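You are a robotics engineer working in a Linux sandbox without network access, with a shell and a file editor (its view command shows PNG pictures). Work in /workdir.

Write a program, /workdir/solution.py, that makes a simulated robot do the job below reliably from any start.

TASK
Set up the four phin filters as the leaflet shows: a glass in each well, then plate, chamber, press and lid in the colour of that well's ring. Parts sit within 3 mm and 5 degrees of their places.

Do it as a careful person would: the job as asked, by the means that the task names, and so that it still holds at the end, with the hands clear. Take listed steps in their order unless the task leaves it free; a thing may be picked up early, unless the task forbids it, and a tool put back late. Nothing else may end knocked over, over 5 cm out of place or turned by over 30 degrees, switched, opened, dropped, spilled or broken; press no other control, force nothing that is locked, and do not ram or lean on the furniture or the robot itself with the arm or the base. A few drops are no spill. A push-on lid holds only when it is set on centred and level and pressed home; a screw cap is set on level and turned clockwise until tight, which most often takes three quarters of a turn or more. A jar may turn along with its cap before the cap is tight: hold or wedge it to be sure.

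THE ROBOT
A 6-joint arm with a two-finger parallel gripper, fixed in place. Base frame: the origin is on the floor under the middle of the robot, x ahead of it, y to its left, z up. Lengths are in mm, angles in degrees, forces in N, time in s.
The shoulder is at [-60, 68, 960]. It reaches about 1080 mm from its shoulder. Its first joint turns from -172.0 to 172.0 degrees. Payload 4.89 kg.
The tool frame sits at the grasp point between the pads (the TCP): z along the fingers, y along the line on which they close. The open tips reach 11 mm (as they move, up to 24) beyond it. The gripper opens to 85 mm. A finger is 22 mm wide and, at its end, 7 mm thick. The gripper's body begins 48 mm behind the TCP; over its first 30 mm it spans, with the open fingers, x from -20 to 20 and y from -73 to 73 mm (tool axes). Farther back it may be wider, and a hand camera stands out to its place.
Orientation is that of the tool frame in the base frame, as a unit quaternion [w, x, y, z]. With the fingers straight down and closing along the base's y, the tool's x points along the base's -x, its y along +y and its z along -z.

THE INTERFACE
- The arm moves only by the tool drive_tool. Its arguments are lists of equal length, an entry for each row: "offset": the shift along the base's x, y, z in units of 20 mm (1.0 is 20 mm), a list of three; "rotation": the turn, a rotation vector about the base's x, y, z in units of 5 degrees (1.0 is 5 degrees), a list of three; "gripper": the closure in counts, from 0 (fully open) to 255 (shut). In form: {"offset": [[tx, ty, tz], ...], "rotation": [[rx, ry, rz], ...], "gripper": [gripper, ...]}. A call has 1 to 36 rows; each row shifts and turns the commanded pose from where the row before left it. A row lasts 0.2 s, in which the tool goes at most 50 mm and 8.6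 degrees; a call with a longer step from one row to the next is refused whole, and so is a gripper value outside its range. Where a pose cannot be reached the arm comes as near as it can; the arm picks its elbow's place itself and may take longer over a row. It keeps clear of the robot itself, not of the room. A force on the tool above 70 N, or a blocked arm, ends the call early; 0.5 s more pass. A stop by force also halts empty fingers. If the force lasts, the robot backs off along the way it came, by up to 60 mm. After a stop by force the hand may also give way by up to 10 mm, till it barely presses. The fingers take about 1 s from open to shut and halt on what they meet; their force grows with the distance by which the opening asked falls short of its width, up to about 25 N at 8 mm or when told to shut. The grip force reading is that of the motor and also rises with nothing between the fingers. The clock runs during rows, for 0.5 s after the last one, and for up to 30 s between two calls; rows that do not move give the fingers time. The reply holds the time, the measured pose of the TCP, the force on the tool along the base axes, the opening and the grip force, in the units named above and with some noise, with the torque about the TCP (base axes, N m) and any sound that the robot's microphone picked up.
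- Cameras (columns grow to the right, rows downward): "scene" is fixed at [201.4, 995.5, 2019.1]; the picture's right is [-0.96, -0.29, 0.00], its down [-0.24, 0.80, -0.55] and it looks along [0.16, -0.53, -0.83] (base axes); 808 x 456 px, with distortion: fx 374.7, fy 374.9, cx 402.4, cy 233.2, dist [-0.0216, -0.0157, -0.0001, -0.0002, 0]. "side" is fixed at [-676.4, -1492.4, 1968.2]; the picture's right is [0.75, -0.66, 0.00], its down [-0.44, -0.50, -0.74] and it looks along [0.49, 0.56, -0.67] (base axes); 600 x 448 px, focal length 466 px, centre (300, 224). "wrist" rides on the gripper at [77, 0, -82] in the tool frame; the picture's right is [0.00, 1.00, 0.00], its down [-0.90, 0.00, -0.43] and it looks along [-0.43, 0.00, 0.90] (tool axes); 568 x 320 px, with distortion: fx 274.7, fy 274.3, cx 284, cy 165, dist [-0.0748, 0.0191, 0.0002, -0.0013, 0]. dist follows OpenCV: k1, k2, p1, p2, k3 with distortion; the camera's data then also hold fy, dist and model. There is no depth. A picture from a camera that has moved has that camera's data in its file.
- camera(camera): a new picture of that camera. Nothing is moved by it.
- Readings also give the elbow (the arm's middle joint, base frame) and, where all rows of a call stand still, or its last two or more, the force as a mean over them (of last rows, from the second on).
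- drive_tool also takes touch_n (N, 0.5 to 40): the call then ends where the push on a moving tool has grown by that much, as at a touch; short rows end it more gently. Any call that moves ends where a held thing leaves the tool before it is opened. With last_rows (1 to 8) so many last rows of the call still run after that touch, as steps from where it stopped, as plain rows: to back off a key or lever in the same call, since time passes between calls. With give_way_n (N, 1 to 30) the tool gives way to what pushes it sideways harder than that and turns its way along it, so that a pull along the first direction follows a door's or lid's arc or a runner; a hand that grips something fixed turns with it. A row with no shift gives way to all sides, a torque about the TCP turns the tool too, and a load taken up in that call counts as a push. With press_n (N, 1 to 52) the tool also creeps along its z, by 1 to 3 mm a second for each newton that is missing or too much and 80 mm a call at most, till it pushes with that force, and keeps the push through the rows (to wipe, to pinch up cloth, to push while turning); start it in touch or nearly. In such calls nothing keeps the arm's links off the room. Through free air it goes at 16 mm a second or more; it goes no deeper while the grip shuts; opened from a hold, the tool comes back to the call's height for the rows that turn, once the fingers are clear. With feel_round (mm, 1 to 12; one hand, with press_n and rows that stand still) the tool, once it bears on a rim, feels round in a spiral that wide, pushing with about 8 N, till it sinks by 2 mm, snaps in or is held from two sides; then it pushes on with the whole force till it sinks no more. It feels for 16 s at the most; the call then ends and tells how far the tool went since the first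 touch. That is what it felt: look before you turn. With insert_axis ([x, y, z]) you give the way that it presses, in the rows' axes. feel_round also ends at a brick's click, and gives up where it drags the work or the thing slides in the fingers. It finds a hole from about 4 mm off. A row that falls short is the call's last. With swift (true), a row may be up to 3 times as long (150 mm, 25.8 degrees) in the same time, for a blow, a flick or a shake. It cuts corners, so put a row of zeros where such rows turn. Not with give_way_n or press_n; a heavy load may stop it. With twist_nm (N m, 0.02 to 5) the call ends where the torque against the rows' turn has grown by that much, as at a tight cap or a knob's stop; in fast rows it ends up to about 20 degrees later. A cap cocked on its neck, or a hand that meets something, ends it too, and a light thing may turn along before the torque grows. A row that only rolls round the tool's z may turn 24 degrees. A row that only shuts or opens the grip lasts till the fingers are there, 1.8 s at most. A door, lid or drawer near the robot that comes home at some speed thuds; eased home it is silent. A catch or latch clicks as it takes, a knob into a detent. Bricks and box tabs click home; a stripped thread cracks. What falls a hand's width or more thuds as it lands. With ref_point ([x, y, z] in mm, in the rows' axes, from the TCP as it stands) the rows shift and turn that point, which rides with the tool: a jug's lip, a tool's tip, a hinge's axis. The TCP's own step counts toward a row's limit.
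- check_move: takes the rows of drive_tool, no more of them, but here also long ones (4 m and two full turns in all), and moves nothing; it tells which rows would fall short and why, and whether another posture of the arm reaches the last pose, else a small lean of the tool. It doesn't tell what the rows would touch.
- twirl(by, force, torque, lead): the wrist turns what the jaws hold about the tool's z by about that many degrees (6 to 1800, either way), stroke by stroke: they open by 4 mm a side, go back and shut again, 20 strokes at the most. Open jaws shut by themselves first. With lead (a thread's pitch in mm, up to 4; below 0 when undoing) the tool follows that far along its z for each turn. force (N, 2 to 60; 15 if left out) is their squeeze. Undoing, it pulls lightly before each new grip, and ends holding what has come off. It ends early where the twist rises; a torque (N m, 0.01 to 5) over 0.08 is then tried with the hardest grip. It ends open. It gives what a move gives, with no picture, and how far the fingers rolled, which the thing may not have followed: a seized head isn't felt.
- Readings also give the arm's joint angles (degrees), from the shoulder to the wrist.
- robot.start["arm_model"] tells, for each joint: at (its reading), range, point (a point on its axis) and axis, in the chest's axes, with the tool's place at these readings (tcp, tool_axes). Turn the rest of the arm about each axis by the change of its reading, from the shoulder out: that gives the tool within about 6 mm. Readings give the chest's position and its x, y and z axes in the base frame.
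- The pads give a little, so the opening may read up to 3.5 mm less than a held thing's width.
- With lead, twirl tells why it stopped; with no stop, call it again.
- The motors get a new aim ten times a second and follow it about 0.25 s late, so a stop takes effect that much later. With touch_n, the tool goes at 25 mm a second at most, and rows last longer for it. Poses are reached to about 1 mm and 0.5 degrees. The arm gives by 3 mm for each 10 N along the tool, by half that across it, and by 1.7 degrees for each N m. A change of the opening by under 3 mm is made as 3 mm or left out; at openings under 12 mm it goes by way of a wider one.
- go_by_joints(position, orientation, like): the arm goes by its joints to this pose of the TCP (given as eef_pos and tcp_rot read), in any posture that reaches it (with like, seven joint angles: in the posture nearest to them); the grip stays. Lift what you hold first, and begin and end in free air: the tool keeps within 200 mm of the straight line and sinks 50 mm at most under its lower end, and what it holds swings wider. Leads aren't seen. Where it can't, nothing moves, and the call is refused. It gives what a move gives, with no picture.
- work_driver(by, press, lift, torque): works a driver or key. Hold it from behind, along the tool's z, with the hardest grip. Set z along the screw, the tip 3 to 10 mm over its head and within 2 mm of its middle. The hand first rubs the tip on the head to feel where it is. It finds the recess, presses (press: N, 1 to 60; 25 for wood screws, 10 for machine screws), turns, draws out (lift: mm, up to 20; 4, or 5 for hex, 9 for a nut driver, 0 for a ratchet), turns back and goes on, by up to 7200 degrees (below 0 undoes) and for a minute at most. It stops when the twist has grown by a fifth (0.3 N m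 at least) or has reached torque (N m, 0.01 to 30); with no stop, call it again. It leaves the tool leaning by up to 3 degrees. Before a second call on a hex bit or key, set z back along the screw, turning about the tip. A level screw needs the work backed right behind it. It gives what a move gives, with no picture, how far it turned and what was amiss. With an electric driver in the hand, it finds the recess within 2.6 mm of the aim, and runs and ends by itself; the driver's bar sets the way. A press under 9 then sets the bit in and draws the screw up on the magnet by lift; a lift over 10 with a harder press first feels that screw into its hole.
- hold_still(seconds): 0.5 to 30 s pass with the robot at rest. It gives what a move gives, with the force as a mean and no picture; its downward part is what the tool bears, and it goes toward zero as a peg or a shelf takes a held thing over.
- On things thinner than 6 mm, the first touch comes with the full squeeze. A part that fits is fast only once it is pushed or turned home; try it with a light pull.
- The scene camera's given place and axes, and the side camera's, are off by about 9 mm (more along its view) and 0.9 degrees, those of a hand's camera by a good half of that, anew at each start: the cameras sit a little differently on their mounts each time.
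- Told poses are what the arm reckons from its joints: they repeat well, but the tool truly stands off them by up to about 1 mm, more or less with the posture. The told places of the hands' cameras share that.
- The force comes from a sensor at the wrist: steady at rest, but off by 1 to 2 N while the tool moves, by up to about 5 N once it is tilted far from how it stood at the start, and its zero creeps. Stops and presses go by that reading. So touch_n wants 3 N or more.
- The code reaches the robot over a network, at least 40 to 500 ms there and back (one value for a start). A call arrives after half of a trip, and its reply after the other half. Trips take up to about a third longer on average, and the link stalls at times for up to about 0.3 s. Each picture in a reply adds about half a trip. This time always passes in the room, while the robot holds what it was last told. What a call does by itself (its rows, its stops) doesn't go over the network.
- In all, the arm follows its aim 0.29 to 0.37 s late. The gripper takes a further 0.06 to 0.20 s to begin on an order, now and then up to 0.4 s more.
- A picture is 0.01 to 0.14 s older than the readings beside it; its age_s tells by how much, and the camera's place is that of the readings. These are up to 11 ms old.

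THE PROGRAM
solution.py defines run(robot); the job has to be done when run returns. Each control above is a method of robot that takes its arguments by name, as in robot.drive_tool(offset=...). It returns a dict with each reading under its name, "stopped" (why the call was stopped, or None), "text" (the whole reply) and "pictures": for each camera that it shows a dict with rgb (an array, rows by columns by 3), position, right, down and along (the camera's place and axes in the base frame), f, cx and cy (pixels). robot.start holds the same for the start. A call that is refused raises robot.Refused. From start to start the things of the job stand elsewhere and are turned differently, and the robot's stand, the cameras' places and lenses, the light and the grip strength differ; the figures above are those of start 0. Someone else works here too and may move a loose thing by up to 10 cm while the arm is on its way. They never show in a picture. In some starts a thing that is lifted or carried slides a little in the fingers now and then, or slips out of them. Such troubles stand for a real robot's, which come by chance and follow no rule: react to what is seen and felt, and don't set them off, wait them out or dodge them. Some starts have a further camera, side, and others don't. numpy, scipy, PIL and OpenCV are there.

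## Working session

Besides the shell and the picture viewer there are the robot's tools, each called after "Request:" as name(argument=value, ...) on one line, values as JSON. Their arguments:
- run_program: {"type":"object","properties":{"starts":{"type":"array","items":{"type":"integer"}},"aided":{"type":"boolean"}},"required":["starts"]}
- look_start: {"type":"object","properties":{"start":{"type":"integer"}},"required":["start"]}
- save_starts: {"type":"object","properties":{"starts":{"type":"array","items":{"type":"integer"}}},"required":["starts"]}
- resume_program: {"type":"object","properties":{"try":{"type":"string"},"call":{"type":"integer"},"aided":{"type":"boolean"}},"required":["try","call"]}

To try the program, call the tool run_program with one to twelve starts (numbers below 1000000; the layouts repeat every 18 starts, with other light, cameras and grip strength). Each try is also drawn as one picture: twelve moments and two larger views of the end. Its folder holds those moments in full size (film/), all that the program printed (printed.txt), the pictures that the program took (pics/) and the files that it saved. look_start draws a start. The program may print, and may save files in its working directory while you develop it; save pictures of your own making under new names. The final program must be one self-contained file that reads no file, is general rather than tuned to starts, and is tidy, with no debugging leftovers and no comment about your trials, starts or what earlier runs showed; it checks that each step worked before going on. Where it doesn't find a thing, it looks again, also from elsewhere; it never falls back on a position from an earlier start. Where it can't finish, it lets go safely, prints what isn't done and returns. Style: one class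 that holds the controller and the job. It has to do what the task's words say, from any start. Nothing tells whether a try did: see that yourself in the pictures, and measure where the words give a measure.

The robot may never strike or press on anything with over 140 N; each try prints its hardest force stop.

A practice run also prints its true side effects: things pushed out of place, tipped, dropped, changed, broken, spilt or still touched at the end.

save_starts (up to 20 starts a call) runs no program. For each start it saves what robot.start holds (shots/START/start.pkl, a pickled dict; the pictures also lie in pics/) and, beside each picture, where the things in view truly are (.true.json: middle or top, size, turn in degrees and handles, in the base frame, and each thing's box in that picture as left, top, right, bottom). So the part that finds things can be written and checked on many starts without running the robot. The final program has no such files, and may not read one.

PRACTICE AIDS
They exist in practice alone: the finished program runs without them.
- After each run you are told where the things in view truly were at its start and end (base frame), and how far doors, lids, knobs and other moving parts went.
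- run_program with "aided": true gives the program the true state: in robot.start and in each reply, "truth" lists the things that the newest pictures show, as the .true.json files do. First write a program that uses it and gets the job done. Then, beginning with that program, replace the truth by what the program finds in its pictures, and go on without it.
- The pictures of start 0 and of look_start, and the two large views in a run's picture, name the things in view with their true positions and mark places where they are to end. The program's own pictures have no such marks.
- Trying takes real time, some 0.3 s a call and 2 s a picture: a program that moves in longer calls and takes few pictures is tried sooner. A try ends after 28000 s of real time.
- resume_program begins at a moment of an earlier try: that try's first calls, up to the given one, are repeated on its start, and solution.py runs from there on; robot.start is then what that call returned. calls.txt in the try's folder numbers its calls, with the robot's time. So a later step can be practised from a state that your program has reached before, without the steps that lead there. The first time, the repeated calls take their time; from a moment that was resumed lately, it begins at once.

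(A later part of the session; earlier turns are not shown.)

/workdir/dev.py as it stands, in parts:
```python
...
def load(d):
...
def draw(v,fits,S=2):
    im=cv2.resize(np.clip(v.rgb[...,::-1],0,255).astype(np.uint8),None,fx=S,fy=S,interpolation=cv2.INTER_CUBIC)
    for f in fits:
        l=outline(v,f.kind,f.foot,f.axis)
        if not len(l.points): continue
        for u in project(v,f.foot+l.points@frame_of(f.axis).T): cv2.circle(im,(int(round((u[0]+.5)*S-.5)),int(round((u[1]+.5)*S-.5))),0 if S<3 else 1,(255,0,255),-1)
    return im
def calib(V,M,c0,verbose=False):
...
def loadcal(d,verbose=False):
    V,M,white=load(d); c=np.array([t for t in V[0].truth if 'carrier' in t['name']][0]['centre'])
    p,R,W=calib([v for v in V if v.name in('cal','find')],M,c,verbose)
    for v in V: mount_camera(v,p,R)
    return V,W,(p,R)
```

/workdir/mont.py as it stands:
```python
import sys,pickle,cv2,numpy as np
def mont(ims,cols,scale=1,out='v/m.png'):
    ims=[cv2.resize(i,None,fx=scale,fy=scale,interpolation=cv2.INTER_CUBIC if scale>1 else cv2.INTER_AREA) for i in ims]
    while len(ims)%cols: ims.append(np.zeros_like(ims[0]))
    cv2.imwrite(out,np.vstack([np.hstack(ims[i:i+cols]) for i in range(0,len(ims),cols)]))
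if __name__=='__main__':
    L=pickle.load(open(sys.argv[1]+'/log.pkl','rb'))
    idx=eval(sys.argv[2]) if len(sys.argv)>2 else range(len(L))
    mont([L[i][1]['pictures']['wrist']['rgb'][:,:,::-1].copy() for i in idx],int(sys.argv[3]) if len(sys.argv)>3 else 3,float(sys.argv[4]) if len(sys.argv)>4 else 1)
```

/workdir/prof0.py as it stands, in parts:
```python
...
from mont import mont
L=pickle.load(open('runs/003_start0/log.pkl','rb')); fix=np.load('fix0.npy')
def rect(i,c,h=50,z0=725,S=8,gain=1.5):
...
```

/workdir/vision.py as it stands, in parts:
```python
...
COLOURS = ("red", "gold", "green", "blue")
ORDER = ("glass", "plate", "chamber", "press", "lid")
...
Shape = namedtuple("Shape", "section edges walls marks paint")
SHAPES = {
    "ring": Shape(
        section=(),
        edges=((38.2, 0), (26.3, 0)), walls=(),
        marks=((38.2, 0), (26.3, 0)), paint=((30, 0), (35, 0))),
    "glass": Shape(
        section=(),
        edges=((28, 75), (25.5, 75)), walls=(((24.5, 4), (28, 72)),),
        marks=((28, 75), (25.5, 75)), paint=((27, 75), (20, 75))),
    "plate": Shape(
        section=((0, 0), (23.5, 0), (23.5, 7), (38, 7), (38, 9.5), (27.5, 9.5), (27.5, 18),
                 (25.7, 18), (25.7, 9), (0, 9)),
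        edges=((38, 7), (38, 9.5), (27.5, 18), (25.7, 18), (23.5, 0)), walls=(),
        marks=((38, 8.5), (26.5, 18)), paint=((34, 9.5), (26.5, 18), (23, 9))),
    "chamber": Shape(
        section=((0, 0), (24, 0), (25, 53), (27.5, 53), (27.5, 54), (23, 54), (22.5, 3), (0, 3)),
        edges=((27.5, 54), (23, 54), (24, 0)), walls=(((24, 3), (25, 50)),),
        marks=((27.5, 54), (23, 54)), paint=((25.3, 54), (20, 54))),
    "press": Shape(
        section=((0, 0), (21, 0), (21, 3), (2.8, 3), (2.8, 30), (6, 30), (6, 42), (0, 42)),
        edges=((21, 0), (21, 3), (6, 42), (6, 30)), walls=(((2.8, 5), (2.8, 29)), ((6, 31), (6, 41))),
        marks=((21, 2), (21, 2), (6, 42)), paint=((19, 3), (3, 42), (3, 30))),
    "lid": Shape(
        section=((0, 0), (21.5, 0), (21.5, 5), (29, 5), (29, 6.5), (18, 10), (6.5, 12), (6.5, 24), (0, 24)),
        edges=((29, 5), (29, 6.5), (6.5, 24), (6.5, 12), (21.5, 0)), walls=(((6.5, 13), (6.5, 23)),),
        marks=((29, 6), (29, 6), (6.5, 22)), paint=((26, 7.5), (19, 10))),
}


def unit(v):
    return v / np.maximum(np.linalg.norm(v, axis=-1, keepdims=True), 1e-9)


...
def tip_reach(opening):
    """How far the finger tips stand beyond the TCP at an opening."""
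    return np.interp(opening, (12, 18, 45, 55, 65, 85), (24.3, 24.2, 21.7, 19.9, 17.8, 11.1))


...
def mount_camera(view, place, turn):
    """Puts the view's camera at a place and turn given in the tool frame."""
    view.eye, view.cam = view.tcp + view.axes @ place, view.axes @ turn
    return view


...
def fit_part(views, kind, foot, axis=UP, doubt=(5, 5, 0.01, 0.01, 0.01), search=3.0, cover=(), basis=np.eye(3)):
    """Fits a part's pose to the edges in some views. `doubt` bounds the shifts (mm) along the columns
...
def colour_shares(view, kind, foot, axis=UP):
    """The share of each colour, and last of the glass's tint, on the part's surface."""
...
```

View /workdir/v/m.png

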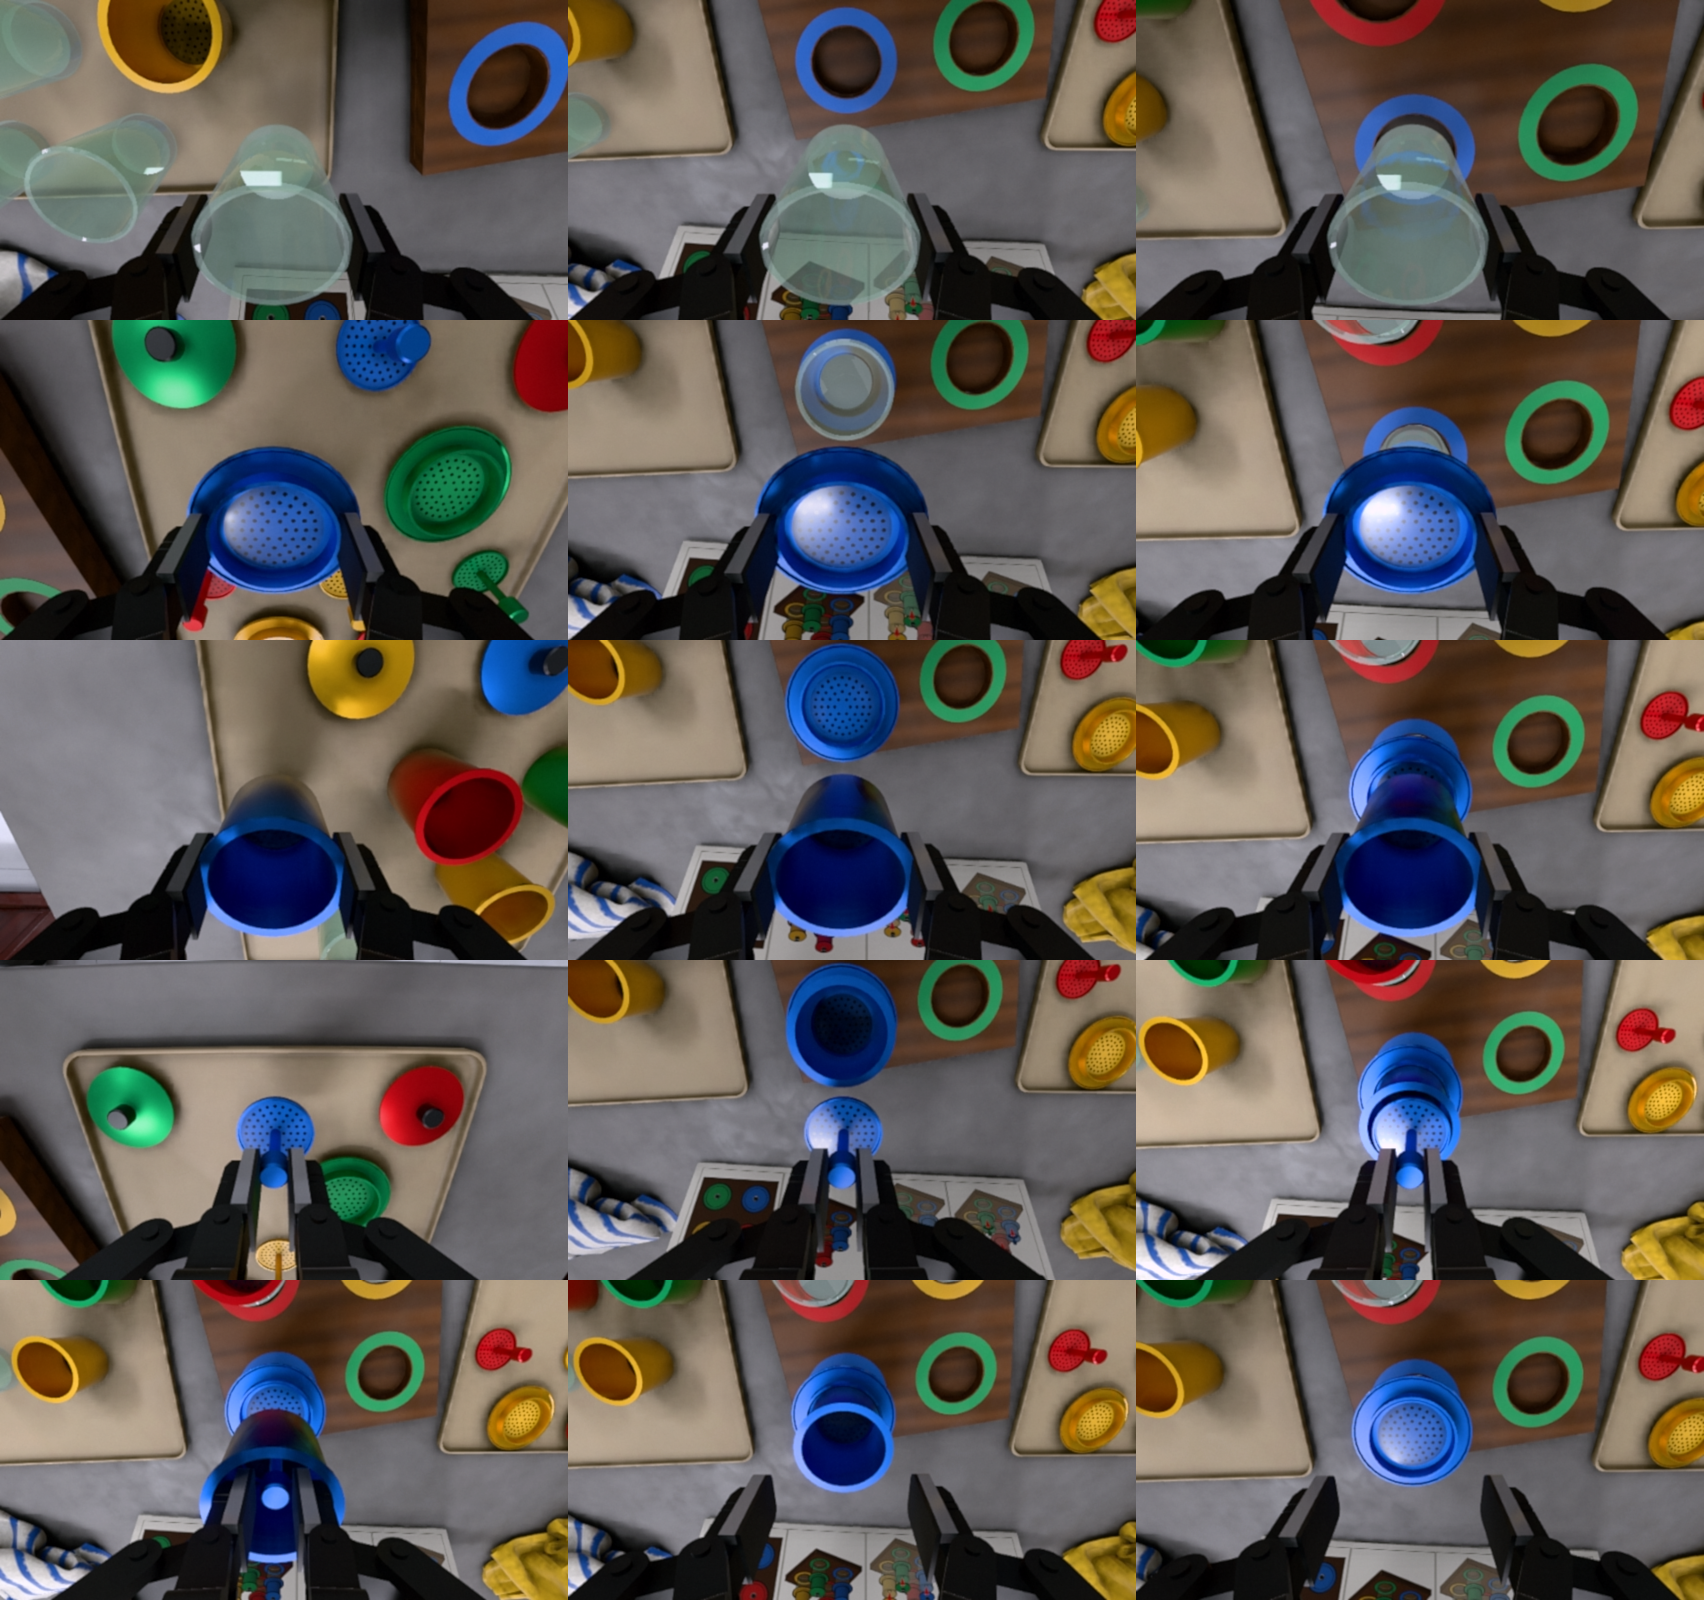

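```bash
cd /workdir && python3 - <<'E'
import re
s=open('vision.py').read()
s=s.replace("edges=((28, 75), (25.5, 75)), walls=(((24.5, 4), (28, 72)),),","edges=((28.2, 75), (25.4, 75)), walls=(((24.5, 4), (28, 72)),),")
s=s.replace("edges=((38, 7), (38, 9.5), (27.5, 18), (25.7, 18), (23.5, 0)), walls=(),","edges=((38, 9.2), (27.7, 18), (25.9, 18), (23.5, 0)), walls=(),")
s=s.replace("""(23.5, 7), (38, 7), (38, 9.5), (27.5, 9.5), (27.5, 18),
                 (25.7, 18), (25.7, 9), (0, 9)),""","""(23.5, 7), (38, 7), (38, 9.2), (27.7, 9.2), (27.7, 18),
                 (25.9, 18), (25.9, 9), (0, 9)),""")
s=s.replace("edges=((27.5, 54), (23, 54), (24, 0)), walls","edges=((27.5, 54), (23.1, 54), (23.6, 0)), walls")
s=s.replace("section=((0, 0), (24, 0), (25, 53)","section=((0, 0), (23.6, 0), (25, 53)")
s=s.replace("edges=((29, 5), (29, 6.5), (6.5, 24), (6.5, 12), (21.5, 0))","edges=((29.1, 6), (6.3, 24), (6.5, 12), (21.5, 0))")
s=s.replace("(29, 5), (29, 6.5), (18, 10)","(29.1, 5), (29.1, 6), (18, 10)")
s=s.replace("(6, 42), (6, 30)), walls","(5.8, 42), (6, 30)), walls")
open('vision.py','w').write(s)
E
cat > t3.py <<'E'
from dev import *
V3,M3,w=load('runs/003_start0')
p,R,W=calib(V3[:11],M3,np.array([516,514,743]),True)
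V,M,white=load('runs/005_start0')
for v in V: mount_camera(v,p,R)
print(W)
TIP=dict(glass=50,plate=10.7,chamber=32,press=32)
SEAT=dict(ring=0,glass=-13.5,plate=54.6,chamber=63.3,press=66.3)
ims=[]
for i,v in enumerate(V[:64]):
    st,kind,col=v.name.split()
    if kind!='glass' and col!='blue': continue
    well=W[COLOURS.index(col)]
    fits=[]
    if st in('grip','lift','hover','over','set'):
        ax=-v.axes[:,2]; foot=v.tcp-ax*(tip_reach(v.opening)+TIP[kind])
        t=time.time()
        f=fit_part([v],kind,foot,ax,doubt=(4,1,4,1,6),search=4)
        fits.append(f)
        print(i,v.name,'hand',(f.foot-v.tcp)@v.axes,'tilt',np.degrees((f.axis@v.axes)[:2]),'sc %.2f sh %.2f'%(f.score,f.share),colour_shares(v,kind,f.foot,f.axis),'%.2fs'%(time.time()-t))
    if st in('hover','left'):
        k=dict(glass='ring',plate='glass',chamber='plate',press='chamber')[kind] if st=='hover' else kind
        f=fit_part([v],k,well+(0,0,SEAT[k]),doubt=(4,4,2,3,3),search=4)
        fits.append(f)
        print(i,v.name,'   ',k,f.foot-well,'tilt',np.degrees(f.axis[:2]),'sc %.2f sh %.2f'%(f.score,f.share),colour_shares(v,k,f.foot,f.axis))
    if st in('hover','left','over') and col=='blue': ims.append(draw(v,fits,2)[:,300:836])
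mont(ims,4,.8)
E
python3 t3.py
```

```text
44 [ 69.63   3.41 -78.97  -0.14   0.49   0.46 756.06] rms 0.11 c [ 0.1  -0.65] pitch 104.23529745989717 sd [0.3  0.37 0.23 0.07 0.09 0.3  0.16] depth -0.0
[[473.77 452.99 756.06]
 [455.75 555.67 756.06]
 [558.43 573.68 756.06]
 [576.43 471.05 756.06]]
2 grip glass blue hand [-0.18  0.41 69.48] tilt [ 0.34 -0.46] sc 0.78 sh 0.92 [0. 0. 0. 0. 1.] 0.03s
3 lift glass blue hand [-0.42  0.43 69.56] tilt [ 0.5  -0.47] sc 0.74 sh 0.92 [0. 0. 0. 0. 1.] 0.02s
4 hover glass blue hand [ 0.12  0.3  69.28] tilt [ 0.28 -0.34] sc 0.69 sh 0.92 [0.   0.   0.   0.   0.99] 0.02s
4 hover glass blue     ring [-0.24  0.53  0.07] tilt [-1.11  0.04] sc 0.99 sh 1.00 [0. 0. 0. 1. 0.]
5 over glass blue hand [-0.23  0.49 69.41] tilt [ 0.45 -0.53] sc 0.78 sh 0.92 [0.   0.   0.   0.   0.89] 0.02s
6 set glass blue hand [ 0.11  0.35 69.37] tilt [ 0.16 -0.39] sc 0.79 sh 0.92 [0.   0.   0.   0.05 0.83] 0.02s
7 left glass blue     glass [ -0.08  -0.83 -12.97] tilt [-0.05  0.21] sc 0.88 sh 1.00 [0.   0.   0.   0.09 0.7 ]
10 grip glass red hand [ 0.53  0.68 69.2 ] tilt [ 0.21 -0.65] sc 0.79 sh 0.92 [0. 0. 0. 0. 1.] 0.02s
11 lift glass red hand [ 0.35  0.64 69.12] tilt [ 0.38 -0.63] sc 0.76 sh 0.92 [0. 0. 0. 0. 1.] 0.02s
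12 hover glass red hand [ 0.52  0.71 69.14] tilt [ 0.24 -0.66] sc 0.77 sh 0.92 [0.   0.   0.   0.   0.98] 0.02s
12 hover glass red     ring [ 0.24  0.16 -0.64] tilt [-0.19 -0.04] sc 0.99 sh 1.00 [1. 0. 0. 0. 0.]
13 over glass red hand [ 0.7   0.67 69.02] tilt [ 0.18 -0.63] sc 0.83 sh 0.92 [0.   0.   0.   0.   0.83] 0.02s
14 set glass red hand [ 0.76  0.52 68.99] tilt [ 0.13 -0.53] sc 0.81 sh 0.92 [0.   0.   0.   0.05 0.7 ] 0.02s
15 left glass red     glass [ -0.92  -0.83 -12.65] tilt [-0.15  0.13] sc 0.90 sh 1.00 [0.   0.   0.   0.02 0.59]
18 grip glass gold hand [-0.65  0.78 69.58] tilt [ 0.53 -0.73] sc 0.80 sh 0.92 [0. 0. 0. 0. 1.] 0.02s
19 lift glass gold hand [-0.53  0.83 69.53] tilt [ 0.43 -0.79] sc 0.71 sh 0.92 [0.   0.   0.   0.   0.93] 0.02s
20 hover glass gold hand [-0.45  0.92 69.53] tilt [ 0.38 -0.86] sc 0.76 sh 0.92 [0.   0.   0.   0.   0.94] 0.02s
20 hover glass gold     ring [-0.14 -0.02  0.37] tilt [-1.08  0.33] sc 0.98 sh 1.00 [0. 1. 0. 0. 0.]
21 over glass gold hand [-0.55  0.86 69.57] tilt [ 0.45 -0.8 ] sc 0.79 sh 0.92 [0.   0.   0.   0.01 0.9 ] 0.02s
22 set glass gold hand [-0.51  0.74 69.52] tilt [ 0.44 -0.72] sc 0.81 sh 0.92 [0.  0.  0.  0.  0.9] 0.02s
23 left glass gold     glass [  0.65  -0.46 -13.25] tilt [-0.45  0.02] sc 0.87 sh 1.00 [0.  0.  0.  0.  0.8]
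26 grip plate blue hand [-0.26 -0.07 30.15] tilt [-0.23 -0.22] sc 0.82 sh 0.82 [0. 0. 0. 1. 0.] 0.03s
27 lift plate blue hand [-0.4  -0.04 30.31] tilt [ 0.13 -0.4 ] sc 0.80 sh 0.82 [0. 0. 0. 1. 0.] 0.03s
28 hover plate blue hand [-0.17 -0.05 30.14] tilt [-0.3  -0.15] sc 0.79 sh 0.82 [0. 0. 0. 1. 0.] 0.03s
28 hover plate blue     glass [  0.13  -0.43 -12.54] tilt [-0.02 -0.16] sc 0.92 sh 1.00 [0.   0.   0.   0.36 0.23]
29 over plate blue hand [-0.16 -0.07 30.12] tilt [-0.23 -0.24] sc 0.79 sh 0.82 [0. 0. 0. 1. 0.] 0.03s
30 set plate blue hand [-0.15 -0.12 30.04] tilt [-0.32 -0.05] sc 0.80 sh 0.82 [0. 0. 0. 1. 0.] 0.03s
31 left plate blue     plate [ 0.17 -0.94 53.92] tilt [ 0.05 -0.14] sc 0.73 sh 1.00 [0. 0. 0. 1. 0.]
42 grip chamber blue hand [ 0.6  -0.23 51.23] tilt [0.59 0.18] sc 0.82 sh 0.89 [0.   0.   0.   0.93 0.  ] 0.03s
43 lift chamber blue hand [ 1.05 -0.08 51.  ] tilt [ 0.32 -0.  ] sc 0.90 sh 0.89 [0.   0.   0.   0.93 0.  ] 0.03s
44 hover chamber blue hand [ 0.94 -0.09 51.03] tilt [ 0.36 -0.01] sc 0.93 sh 0.89 [0.   0.   0.   0.93 0.  ] 0.02s
44 hover chamber blue     plate [-0.48 -1.01 55.3 ] tilt [ 1.15 -0.01] sc 0.83 sh 0.99 [0. 0. 0. 1. 0.]
45 over chamber blue hand [ 1.08 -0.05 50.97] tilt [ 0.27 -0.04] sc 0.92 sh 0.89 [0.   0.   0.   0.93 0.  ] 0.02s
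46 set chamber blue hand [ 1.12 -0.07 51.02] tilt [ 0.14 -0.02] sc 0.85 sh 0.89 [0.   0.   0.   0.93 0.  ] 0.03s
47 left chamber blue     chamber [-1.75 -0.24 66.11] tilt [ 0.03 -0.24] sc 0.88 sh 1.00 [0.  0.  0.  0.9 0. ]
58 grip press blue hand [ 0.24 -0.05 55.95] tilt [ 1.08 -0.17] sc 0.76 sh 0.70 [0. 0. 0. 1. 0.] 0.02s
59 lift press blue hand [ 0.28 -0.06 56.67] tilt [ 0.26 -0.18] sc 0.75 sh 0.70 [0. 0. 0. 1. 0.] 0.02s
60 hover press blue hand [ 0.37 -0.04 56.02] tilt [ 0.65 -0.18] sc 0.83 sh 0.69 [0. 0. 0. 1. 0.] 0.02s
60 hover press blue     chamber [-1.2 -1.4 66.5] tilt [0.62 0.73] sc 0.91 sh 1.00 [0. 0. 0. 1. 0.]
61 over press blue hand [ 0.45 -0.2  56.04] tilt [0.52 0.21] sc 0.77 sh 0.69 [0. 0. 0. 1. 0.] 0.02s
62 set press blue hand [ 2.23 -0.11 56.09] tilt [-2.18  0.1 ] sc 0.43 sh 0.70 [0.   0.   0.   0.98 0.  ] 0.02s
63 left press blue     press [-2.57 -0.71 67.77] tilt [ 1.98 -0.03] sc 0.30 sh 1.00 [0.   0.   0.   0.19 0.  ]
```

View /workdir/v/m.png

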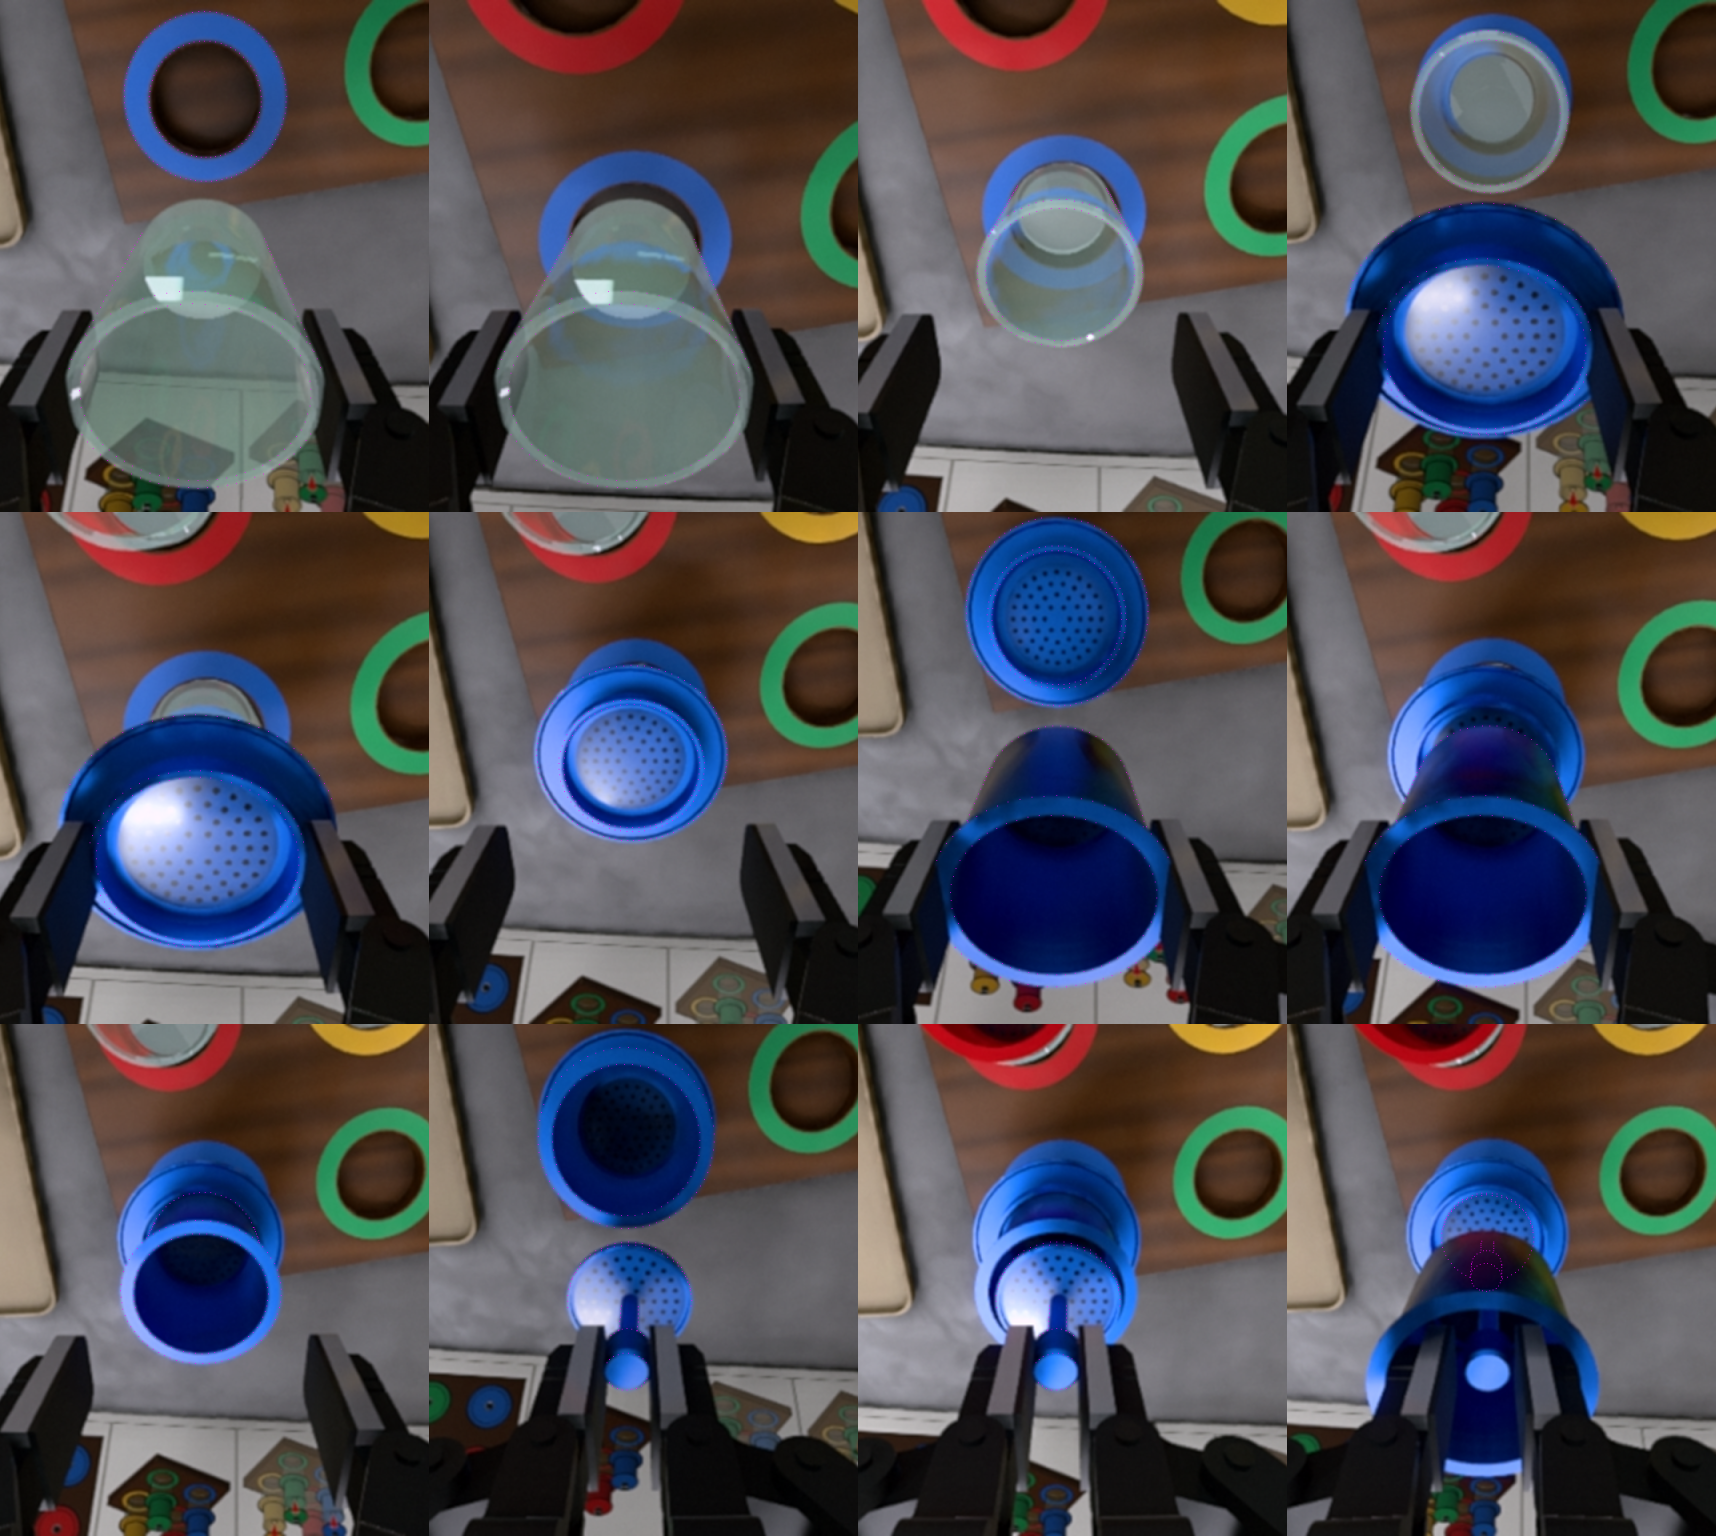

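```bash
cd /workdir && cat > t4.py <<'E'
from dev import *
import collections
res=collections.defaultdict(list)
for d in sorted(glob.glob('runs/006_*')):
    V,W,(p,R)=loadcal(d)
    for v in V:
        if not v.name.startswith('pre'): continue
        for t in v.truth:
            k=t['name'].split()[-1]
            if k not in ORDER: continue
            f0=np.r_[t['centre'][:2],W[0,2]-22]
            if np.linalg.norm(f0-v.eye)>260: continue
            f=fit_part([v],k,f0,doubt=(4,4,8,.01,.01),search=3)
            if f.score>.7 and f.share>.85:
                res[k].append((f.foot[2]-f0[2],(f.foot[2]-f0[2])/(v.eye[2]-f0[2])*100,f.score))
    print(d,W[0,2].round(2),end='; ')
print()
for k,r in res.items():
    r=np.array(r); print(k,len(r),np.median(r,0),r.std(0))
import pickle
for s in range(18):
    S=pickle.load(open(f'shots/{s}/start.pkl','rb')); print(s,S['eef_pos'],S['tcp_rot'],S['chest position'],S['joint angles'])
print(S['arm_model'])
E
python3 t4.py
```

```text
runs/006_start19 755.82; runs/006_start22 755.46; runs/006_start24 755.81; runs/006_start26 757.24; runs/006_start27 756.59; runs/006_start30 755.92; runs/006_start31 756.32; runs/006_start33 756.13; runs/006_start35 756.37; 
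glass 44 [0.85 0.41 0.8 ] [0.24 0.12 0.04]
chamber 9 [3.03 1.6  0.88] [0.2  0.1  0.03]
lid 19 [1.48 0.94 0.85] [0.23 0.15 0.04]
press 46 [-0.39 -0.23  0.79] [0.79 0.42 0.05]
plate 28 [0.82 0.47 0.79] [0.74 0.38 0.06]
0 [206.7, 532.3, 1036.1] [0.0, 0.0, 1.0, 0.0] [0.1, 0.2, 960.1] [60.6, 7.8, 0.0, 97.5, 105.2, 90.0, 60.6]
1 [517.7, 214.4, 1016.2] [0.0, 0.0, 1.0, 0.0] [0.0, -0.1, 960.1] [9.7, 2.2, 0.0, 106.6, 108.8, 90.0, 9.7]
2 [164.8, 515.4, 1021.7] [0.0, 0.0, 1.0, 0.0] [0.1, -0.2, 960.0] [63.7, 4.8, 0.0, 103.0, 107.8, 90.0, 63.8]
3 [528.7, 185.9, 1034.4] [0.0, 0.0, 1.0, 0.0] [-0.0, 0.0, 959.9] [6.2, 1.2, 0.0, 104.8, 106.1, 90.0, 6.2]
4 [552.0, 95.2, 1051.0] [0.0, 0.0, 1.0, 0.0] [0.1, 0.0, 959.9] [-4.6, 0.3, 0.0, 103.3, 103.6, 90.0, -4.6]
5 [371.8, 528.4, 987.7] [0.0, 0.0, 1.0, 0.0] [0.2, -0.0, 960.1] [46.9, 17.9, 0.0, 92.2, 110.1, 90.0, 46.9]
6 [529.3, 181.3, 1044.0] [0.002, -0.001, 1.0, 0.0] [-0.1, -0.2, 960.0] [5.7, 0.6, 0.0, 104.0, 104.9, 90.0, 5.5]
7 [323.7, 303.2, 1006.9] [0.0, 0.0, 1.0, 0.0] [-0.0, -0.0, 959.7] [29.5, -12.5, 0.0, 121.3, 108.7, 90.0, 29.5]
8 [242.2, 587.0, 1009.4] [0.001, 0.0, 1.0, 0.0] [0.1, -0.1, 959.9] [60.2, 17.1, 0.0, 89.9, 107.1, 90.0, 60.2]
9 [561.7, 8.2, 980.8] [0.0, 0.0, 1.0, 0.0] [-0.0, -0.1, 960.0] [-14.6, 3.5, 0.0, 110.7, 114.3, 90.0, -14.6]
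10 [277.4, 513.5, 981.0] [0.0, 0.0, 1.0, -0.001] [0.1, 0.0, 960.0] [53.2, 11.0, 0.0, 102.1, 113.1, 90.1, 53.1]
11 [407.5, 214.9, 1024.1] [0.0, 0.0, 1.0, 0.0] [0.1, 0.1, 960.1] [12.6, -12.3, 0.0, 118.5, 106.1, 90.0, 12.6]
12 [467.3, 356.9, 1084.3] [0.001, 0.0, 1.0, 0.0] [-0.1, -0.1, 960.1] [26.9, 4.9, 0.0, 93.4, 98.4, 90.0, 26.9]
13 [427.4, 227.1, 1077.8] [0.001, 0.0, 1.0, -0.001] [-0.1, -0.1, 959.9] [13.7, -10.5, 0.0, 109.0, 98.7, 90.1, 13.7]
14 [474.5, 226.2, 1074.8] [0.0, 0.001, 1.0, 0.001] [-0.0, 0.0, 960.0] [12.1, -4.5, 0.0, 104.3, 99.8, 89.9, 12.2]
15 [252.9, 525.2, 989.3] [-0.001, 0.001, 1.0, -0.001] [-0.0, 0.1, 959.9] [56.0, 10.8, 0.0, 101.0, 111.7, 90.0, 56.0]
16 [534.7, 36.6, 987.4] [0.0, 0.0, 1.0, 0.0] [-0.0, -0.1, 960.0] [-11.9, -0.4, 0.0, 113.7, 113.3, 90.0, -11.9]
17 [233.8, 434.6, 988.8] [0.0, 0.0, 1.0, 0.001] [-0.1, -0.1, 959.9] [51.5, -1.6, 0.0, 114.8, 113.2, 90.0, 51.5]
{'at': [51.55, -1.64, 0.0, 114.78, 113.18, 89.97, 51.54], 'range': [[-170.0, 170.0], [-95.0, 112.0], [0.0, 0.0], [2.0, 164.0], [-66.0, 273.0], [-170.0, 170.0], [-175.0, 175.0]], 'point': [[60.0, 0.0, 0.0], [-48.1, 85.8, 0.0], [-48.1, 85.8, 0.0], [46.9, -5.2, 424.8], [271.1, 277.1, 270.8], [171.6, 356.1, 270.8], [233.8, 434.5, 170.9]], 'axis': [[0.0, 0.0, 1.0], [-0.7831, 0.6219, 0.0], [0.0, 0.0, 0.0], [-0.7831, 0.6219, 0.0], [0.7831, -0.6219, 0.0], [-0.6219, -0.7831, -0.0008], [0.0, 0.001, -1.0]], 'slides': [False, False, False, False, False, False, False], 'tcp': [233.8, 434.6, 28.8], 'tool_axes': [[-1.0, -0.0001, 0.0], [-0.0001, 1.0, 0.001], [0.0, 0.001, -1.0]]}
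```

```bash
cd /workdir && python3 - <<'E'
s=open('vision.py').read()
a=s.index('SHAPES = {'); b=s.index('def unit(')
s=s[:a]+'''SHAPES = {
    "ring": Shape(
        section=(),
        edges=((38.2, 0), (26.3, 0)), walls=(),
        marks=((38.2, 0), (26.3, 0)), paint=((30, 0), (35, 0))),
    "glass": Shape(
        section=(),
        edges=((28.4, 75), (25.6, 75)), walls=(((24.6, 4), (28.1, 72)),),
        marks=((28.2, 75), (25.6, 75)), paint=((27, 75), (20, 75))),
    "plate": Shape(
        section=((0, 0), (23.5, 0), (23.5, 7), (38.2, 7), (38.2, 9.2), (27.8, 9.2), (27.8, 18),
                 (26, 18), (26, 9), (0, 9)),
        edges=((38.2, 9.2), (27.8, 18), (26, 18), (23.5, 0)), walls=(),
        marks=((38.2, 9), (26.8, 18)), paint=((34, 9.2), (26.8, 18), (23, 9))),
    "chamber": Shape(
        section=((0, 0), (24, 0), (25.3, 53), (28, 53), (28, 54), (23.6, 54), (22.7, 3), (0, 3)),
        edges=((28, 54), (23.6, 54), (24, 0)), walls=(((24.1, 3), (25.3, 50)),),
        marks=((28, 54), (23.6, 54)), paint=((25.8, 54), (20, 54))),
    "press": Shape(
        section=((0, 0), (21, 0), (21, 3), (2.8, 3), (2.8, 30), (6, 30), (6, 42), (0, 42)),
        edges=((21, 0), (21, 3), (5.8, 42), (6, 30)), walls=(((2.8, 5), (2.8, 29)), ((6, 31), (6, 41))),
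        marks=((21, 2), (21, 2), (6, 42)), paint=((19, 3), (3, 42), (3, 30))),
    "lid": Shape(
        section=((0, 0), (21.5, 0), (21.5, 5), (29.4, 5), (29.4, 6), (18, 10), (6.5, 12), (6.5, 24), (0, 24)),
        edges=((29.4, 6), (6.4, 24), (6.5, 12), (21.5, 0)), walls=(((6.5, 13), (6.5, 23)),),
        marks=((29.4, 6), (29.4, 6), (6.5, 22)), paint=((26, 7.5), (19, 10))),
}


'''+s[b:]
open('vision.py','w').write(s)
E
python3 t4.py | head -6; python3 t3.py | awk '{print}' | grep -E "hover|left|over"
```

```text
runs/006_start19 755.82; runs/006_start22 755.46; runs/006_start24 755.81; runs/006_start26 757.24; runs/006_start27 756.59; runs/006_start30 755.92; runs/006_start31 756.32; runs/006_start33 756.13; runs/006_start35 756.37; 
glass 44 [-0.02 -0.01  0.8 ] [0.25 0.12 0.04]
chamber 9 [0.59 0.32 0.89] [0.18 0.1  0.04]
lid 19 [-0.04 -0.02  0.86] [0.23 0.15 0.04]
press 46 [-0.39 -0.23  0.79] [0.79 0.42 0.05]
plate 29 [0.1  0.06 0.79] [0.81 0.42 0.06]
4 hover glass blue hand [-0.21  0.32 69.76] tilt [ 0.19 -0.36] sc 0.69 sh 0.93 [0. 0. 0. 0. 1.] 0.03s
4 hover glass blue     ring [-0.24  0.53  0.07] tilt [-1.11  0.04] sc 0.99 sh 1.00 [0. 0. 0. 1. 0.]
5 over glass blue hand [-0.38  0.46 69.84] tilt [ 0.25 -0.51] sc 0.74 sh 0.93 [0.   0.   0.   0.   0.91] 0.02s
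7 left glass blue     glass [ -0.02  -0.95 -13.75] tilt [0.22 0.3 ] sc 0.87 sh 1.00 [0.   0.   0.   0.08 0.7 ]
12 hover glass red hand [ 0.27  0.68 69.58] tilt [ 0.12 -0.65] sc 0.75 sh 0.93 [0.   0.   0.   0.   0.98] 0.03s
12 hover glass red     ring [ 0.24  0.16 -0.64] tilt [-0.19 -0.04] sc 0.99 sh 1.00 [1. 0. 0. 0. 0.]
13 over glass red hand [ 0.46  0.66 69.44] tilt [ 0.05 -0.65] sc 0.80 sh 0.93 [0.   0.   0.   0.   0.83] 0.02s
15 left glass red     glass [ -0.73  -0.84 -13.47] tilt [0.02 0.13] sc 0.89 sh 1.00 [0.   0.   0.   0.01 0.61]
20 hover glass gold hand [-0.67  0.91 69.99] tilt [ 0.21 -0.86] sc 0.76 sh 0.93 [0.   0.   0.   0.   0.94] 0.02s
20 hover glass gold     ring [-0.14 -0.02  0.37] tilt [-1.08  0.33] sc 0.98 sh 1.00 [0. 1. 0. 0. 0.]
21 over glass gold hand [-0.82  0.86 70.02] tilt [ 0.33 -0.82] sc 0.76 sh 0.93 [0.  0.  0.  0.  0.9] 0.02s
23 left glass gold     glass [  0.86  -0.46 -14.12] tilt [-0.26  0.01] sc 0.86 sh 1.00 [0.   0.   0.   0.   0.81]
28 hover plate blue hand [-0.54 -0.07 30.59] tilt [-0.19 -0.13] sc 0.76 sh 0.82 [0. 0. 0. 1. 0.] 0.03s
28 hover plate blue     glass [ -0.19  -0.36 -13.65] tilt [ 0.35 -0.24] sc 0.92 sh 1.00 [0.   0.   0.   0.34 0.25]
29 over plate blue hand [-0.49 -0.09 30.54] tilt [-0.21 -0.19] sc 0.79 sh 0.82 [0. 0. 0. 1. 0.] 0.03s
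31 left plate blue     plate [ 0.62 -0.94 53.01] tilt [-0.04  0.18] sc 0.74 sh 1.00 [0. 0. 0. 1. 0.]
44 hover chamber blue hand [ 0.16 -0.15 52.25] tilt [-0.02  0.01] sc 0.93 sh 0.88 [0.   0.   0.   0.93 0.  ] 0.03s
44 hover chamber blue     plate [-0.4  -0.99 54.39] tilt [ 1.11 -0.18] sc 0.83 sh 0.99 [0. 0. 0. 1. 0.]
45 over chamber blue hand [ 0.33 -0.06 52.18] tilt [-0.13 -0.09] sc 0.89 sh 0.88 [0.   0.   0.   0.93 0.  ] 0.03s
47 left chamber blue     chamber [-0.86 -0.43 63.73] tilt [ 0.4  -0.11] sc 0.88 sh 1.00 [0.  0.  0.  0.9 0. ]
60 hover press blue hand [ 0.37 -0.04 56.02] tilt [ 0.65 -0.18] sc 0.83 sh 0.69 [0. 0. 0. 1. 0.] 0.02s
60 hover press blue     chamber [-1.14 -1.65 63.81] tilt [0.97 0.94] sc 0.91 sh 1.00 [0. 0. 0. 1. 0.]
61 over press blue hand [ 0.45 -0.2  56.04] tilt [0.52 0.21] sc 0.77 sh 0.69 [0. 0. 0. 1. 0.] 0.02s
63 left press blue     press [-2.57 -0.71 67.77] tilt [ 1.98 -0.03] sc 0.30 sh 1.00 [0.   0.   0.   0.19 0.  ]
```

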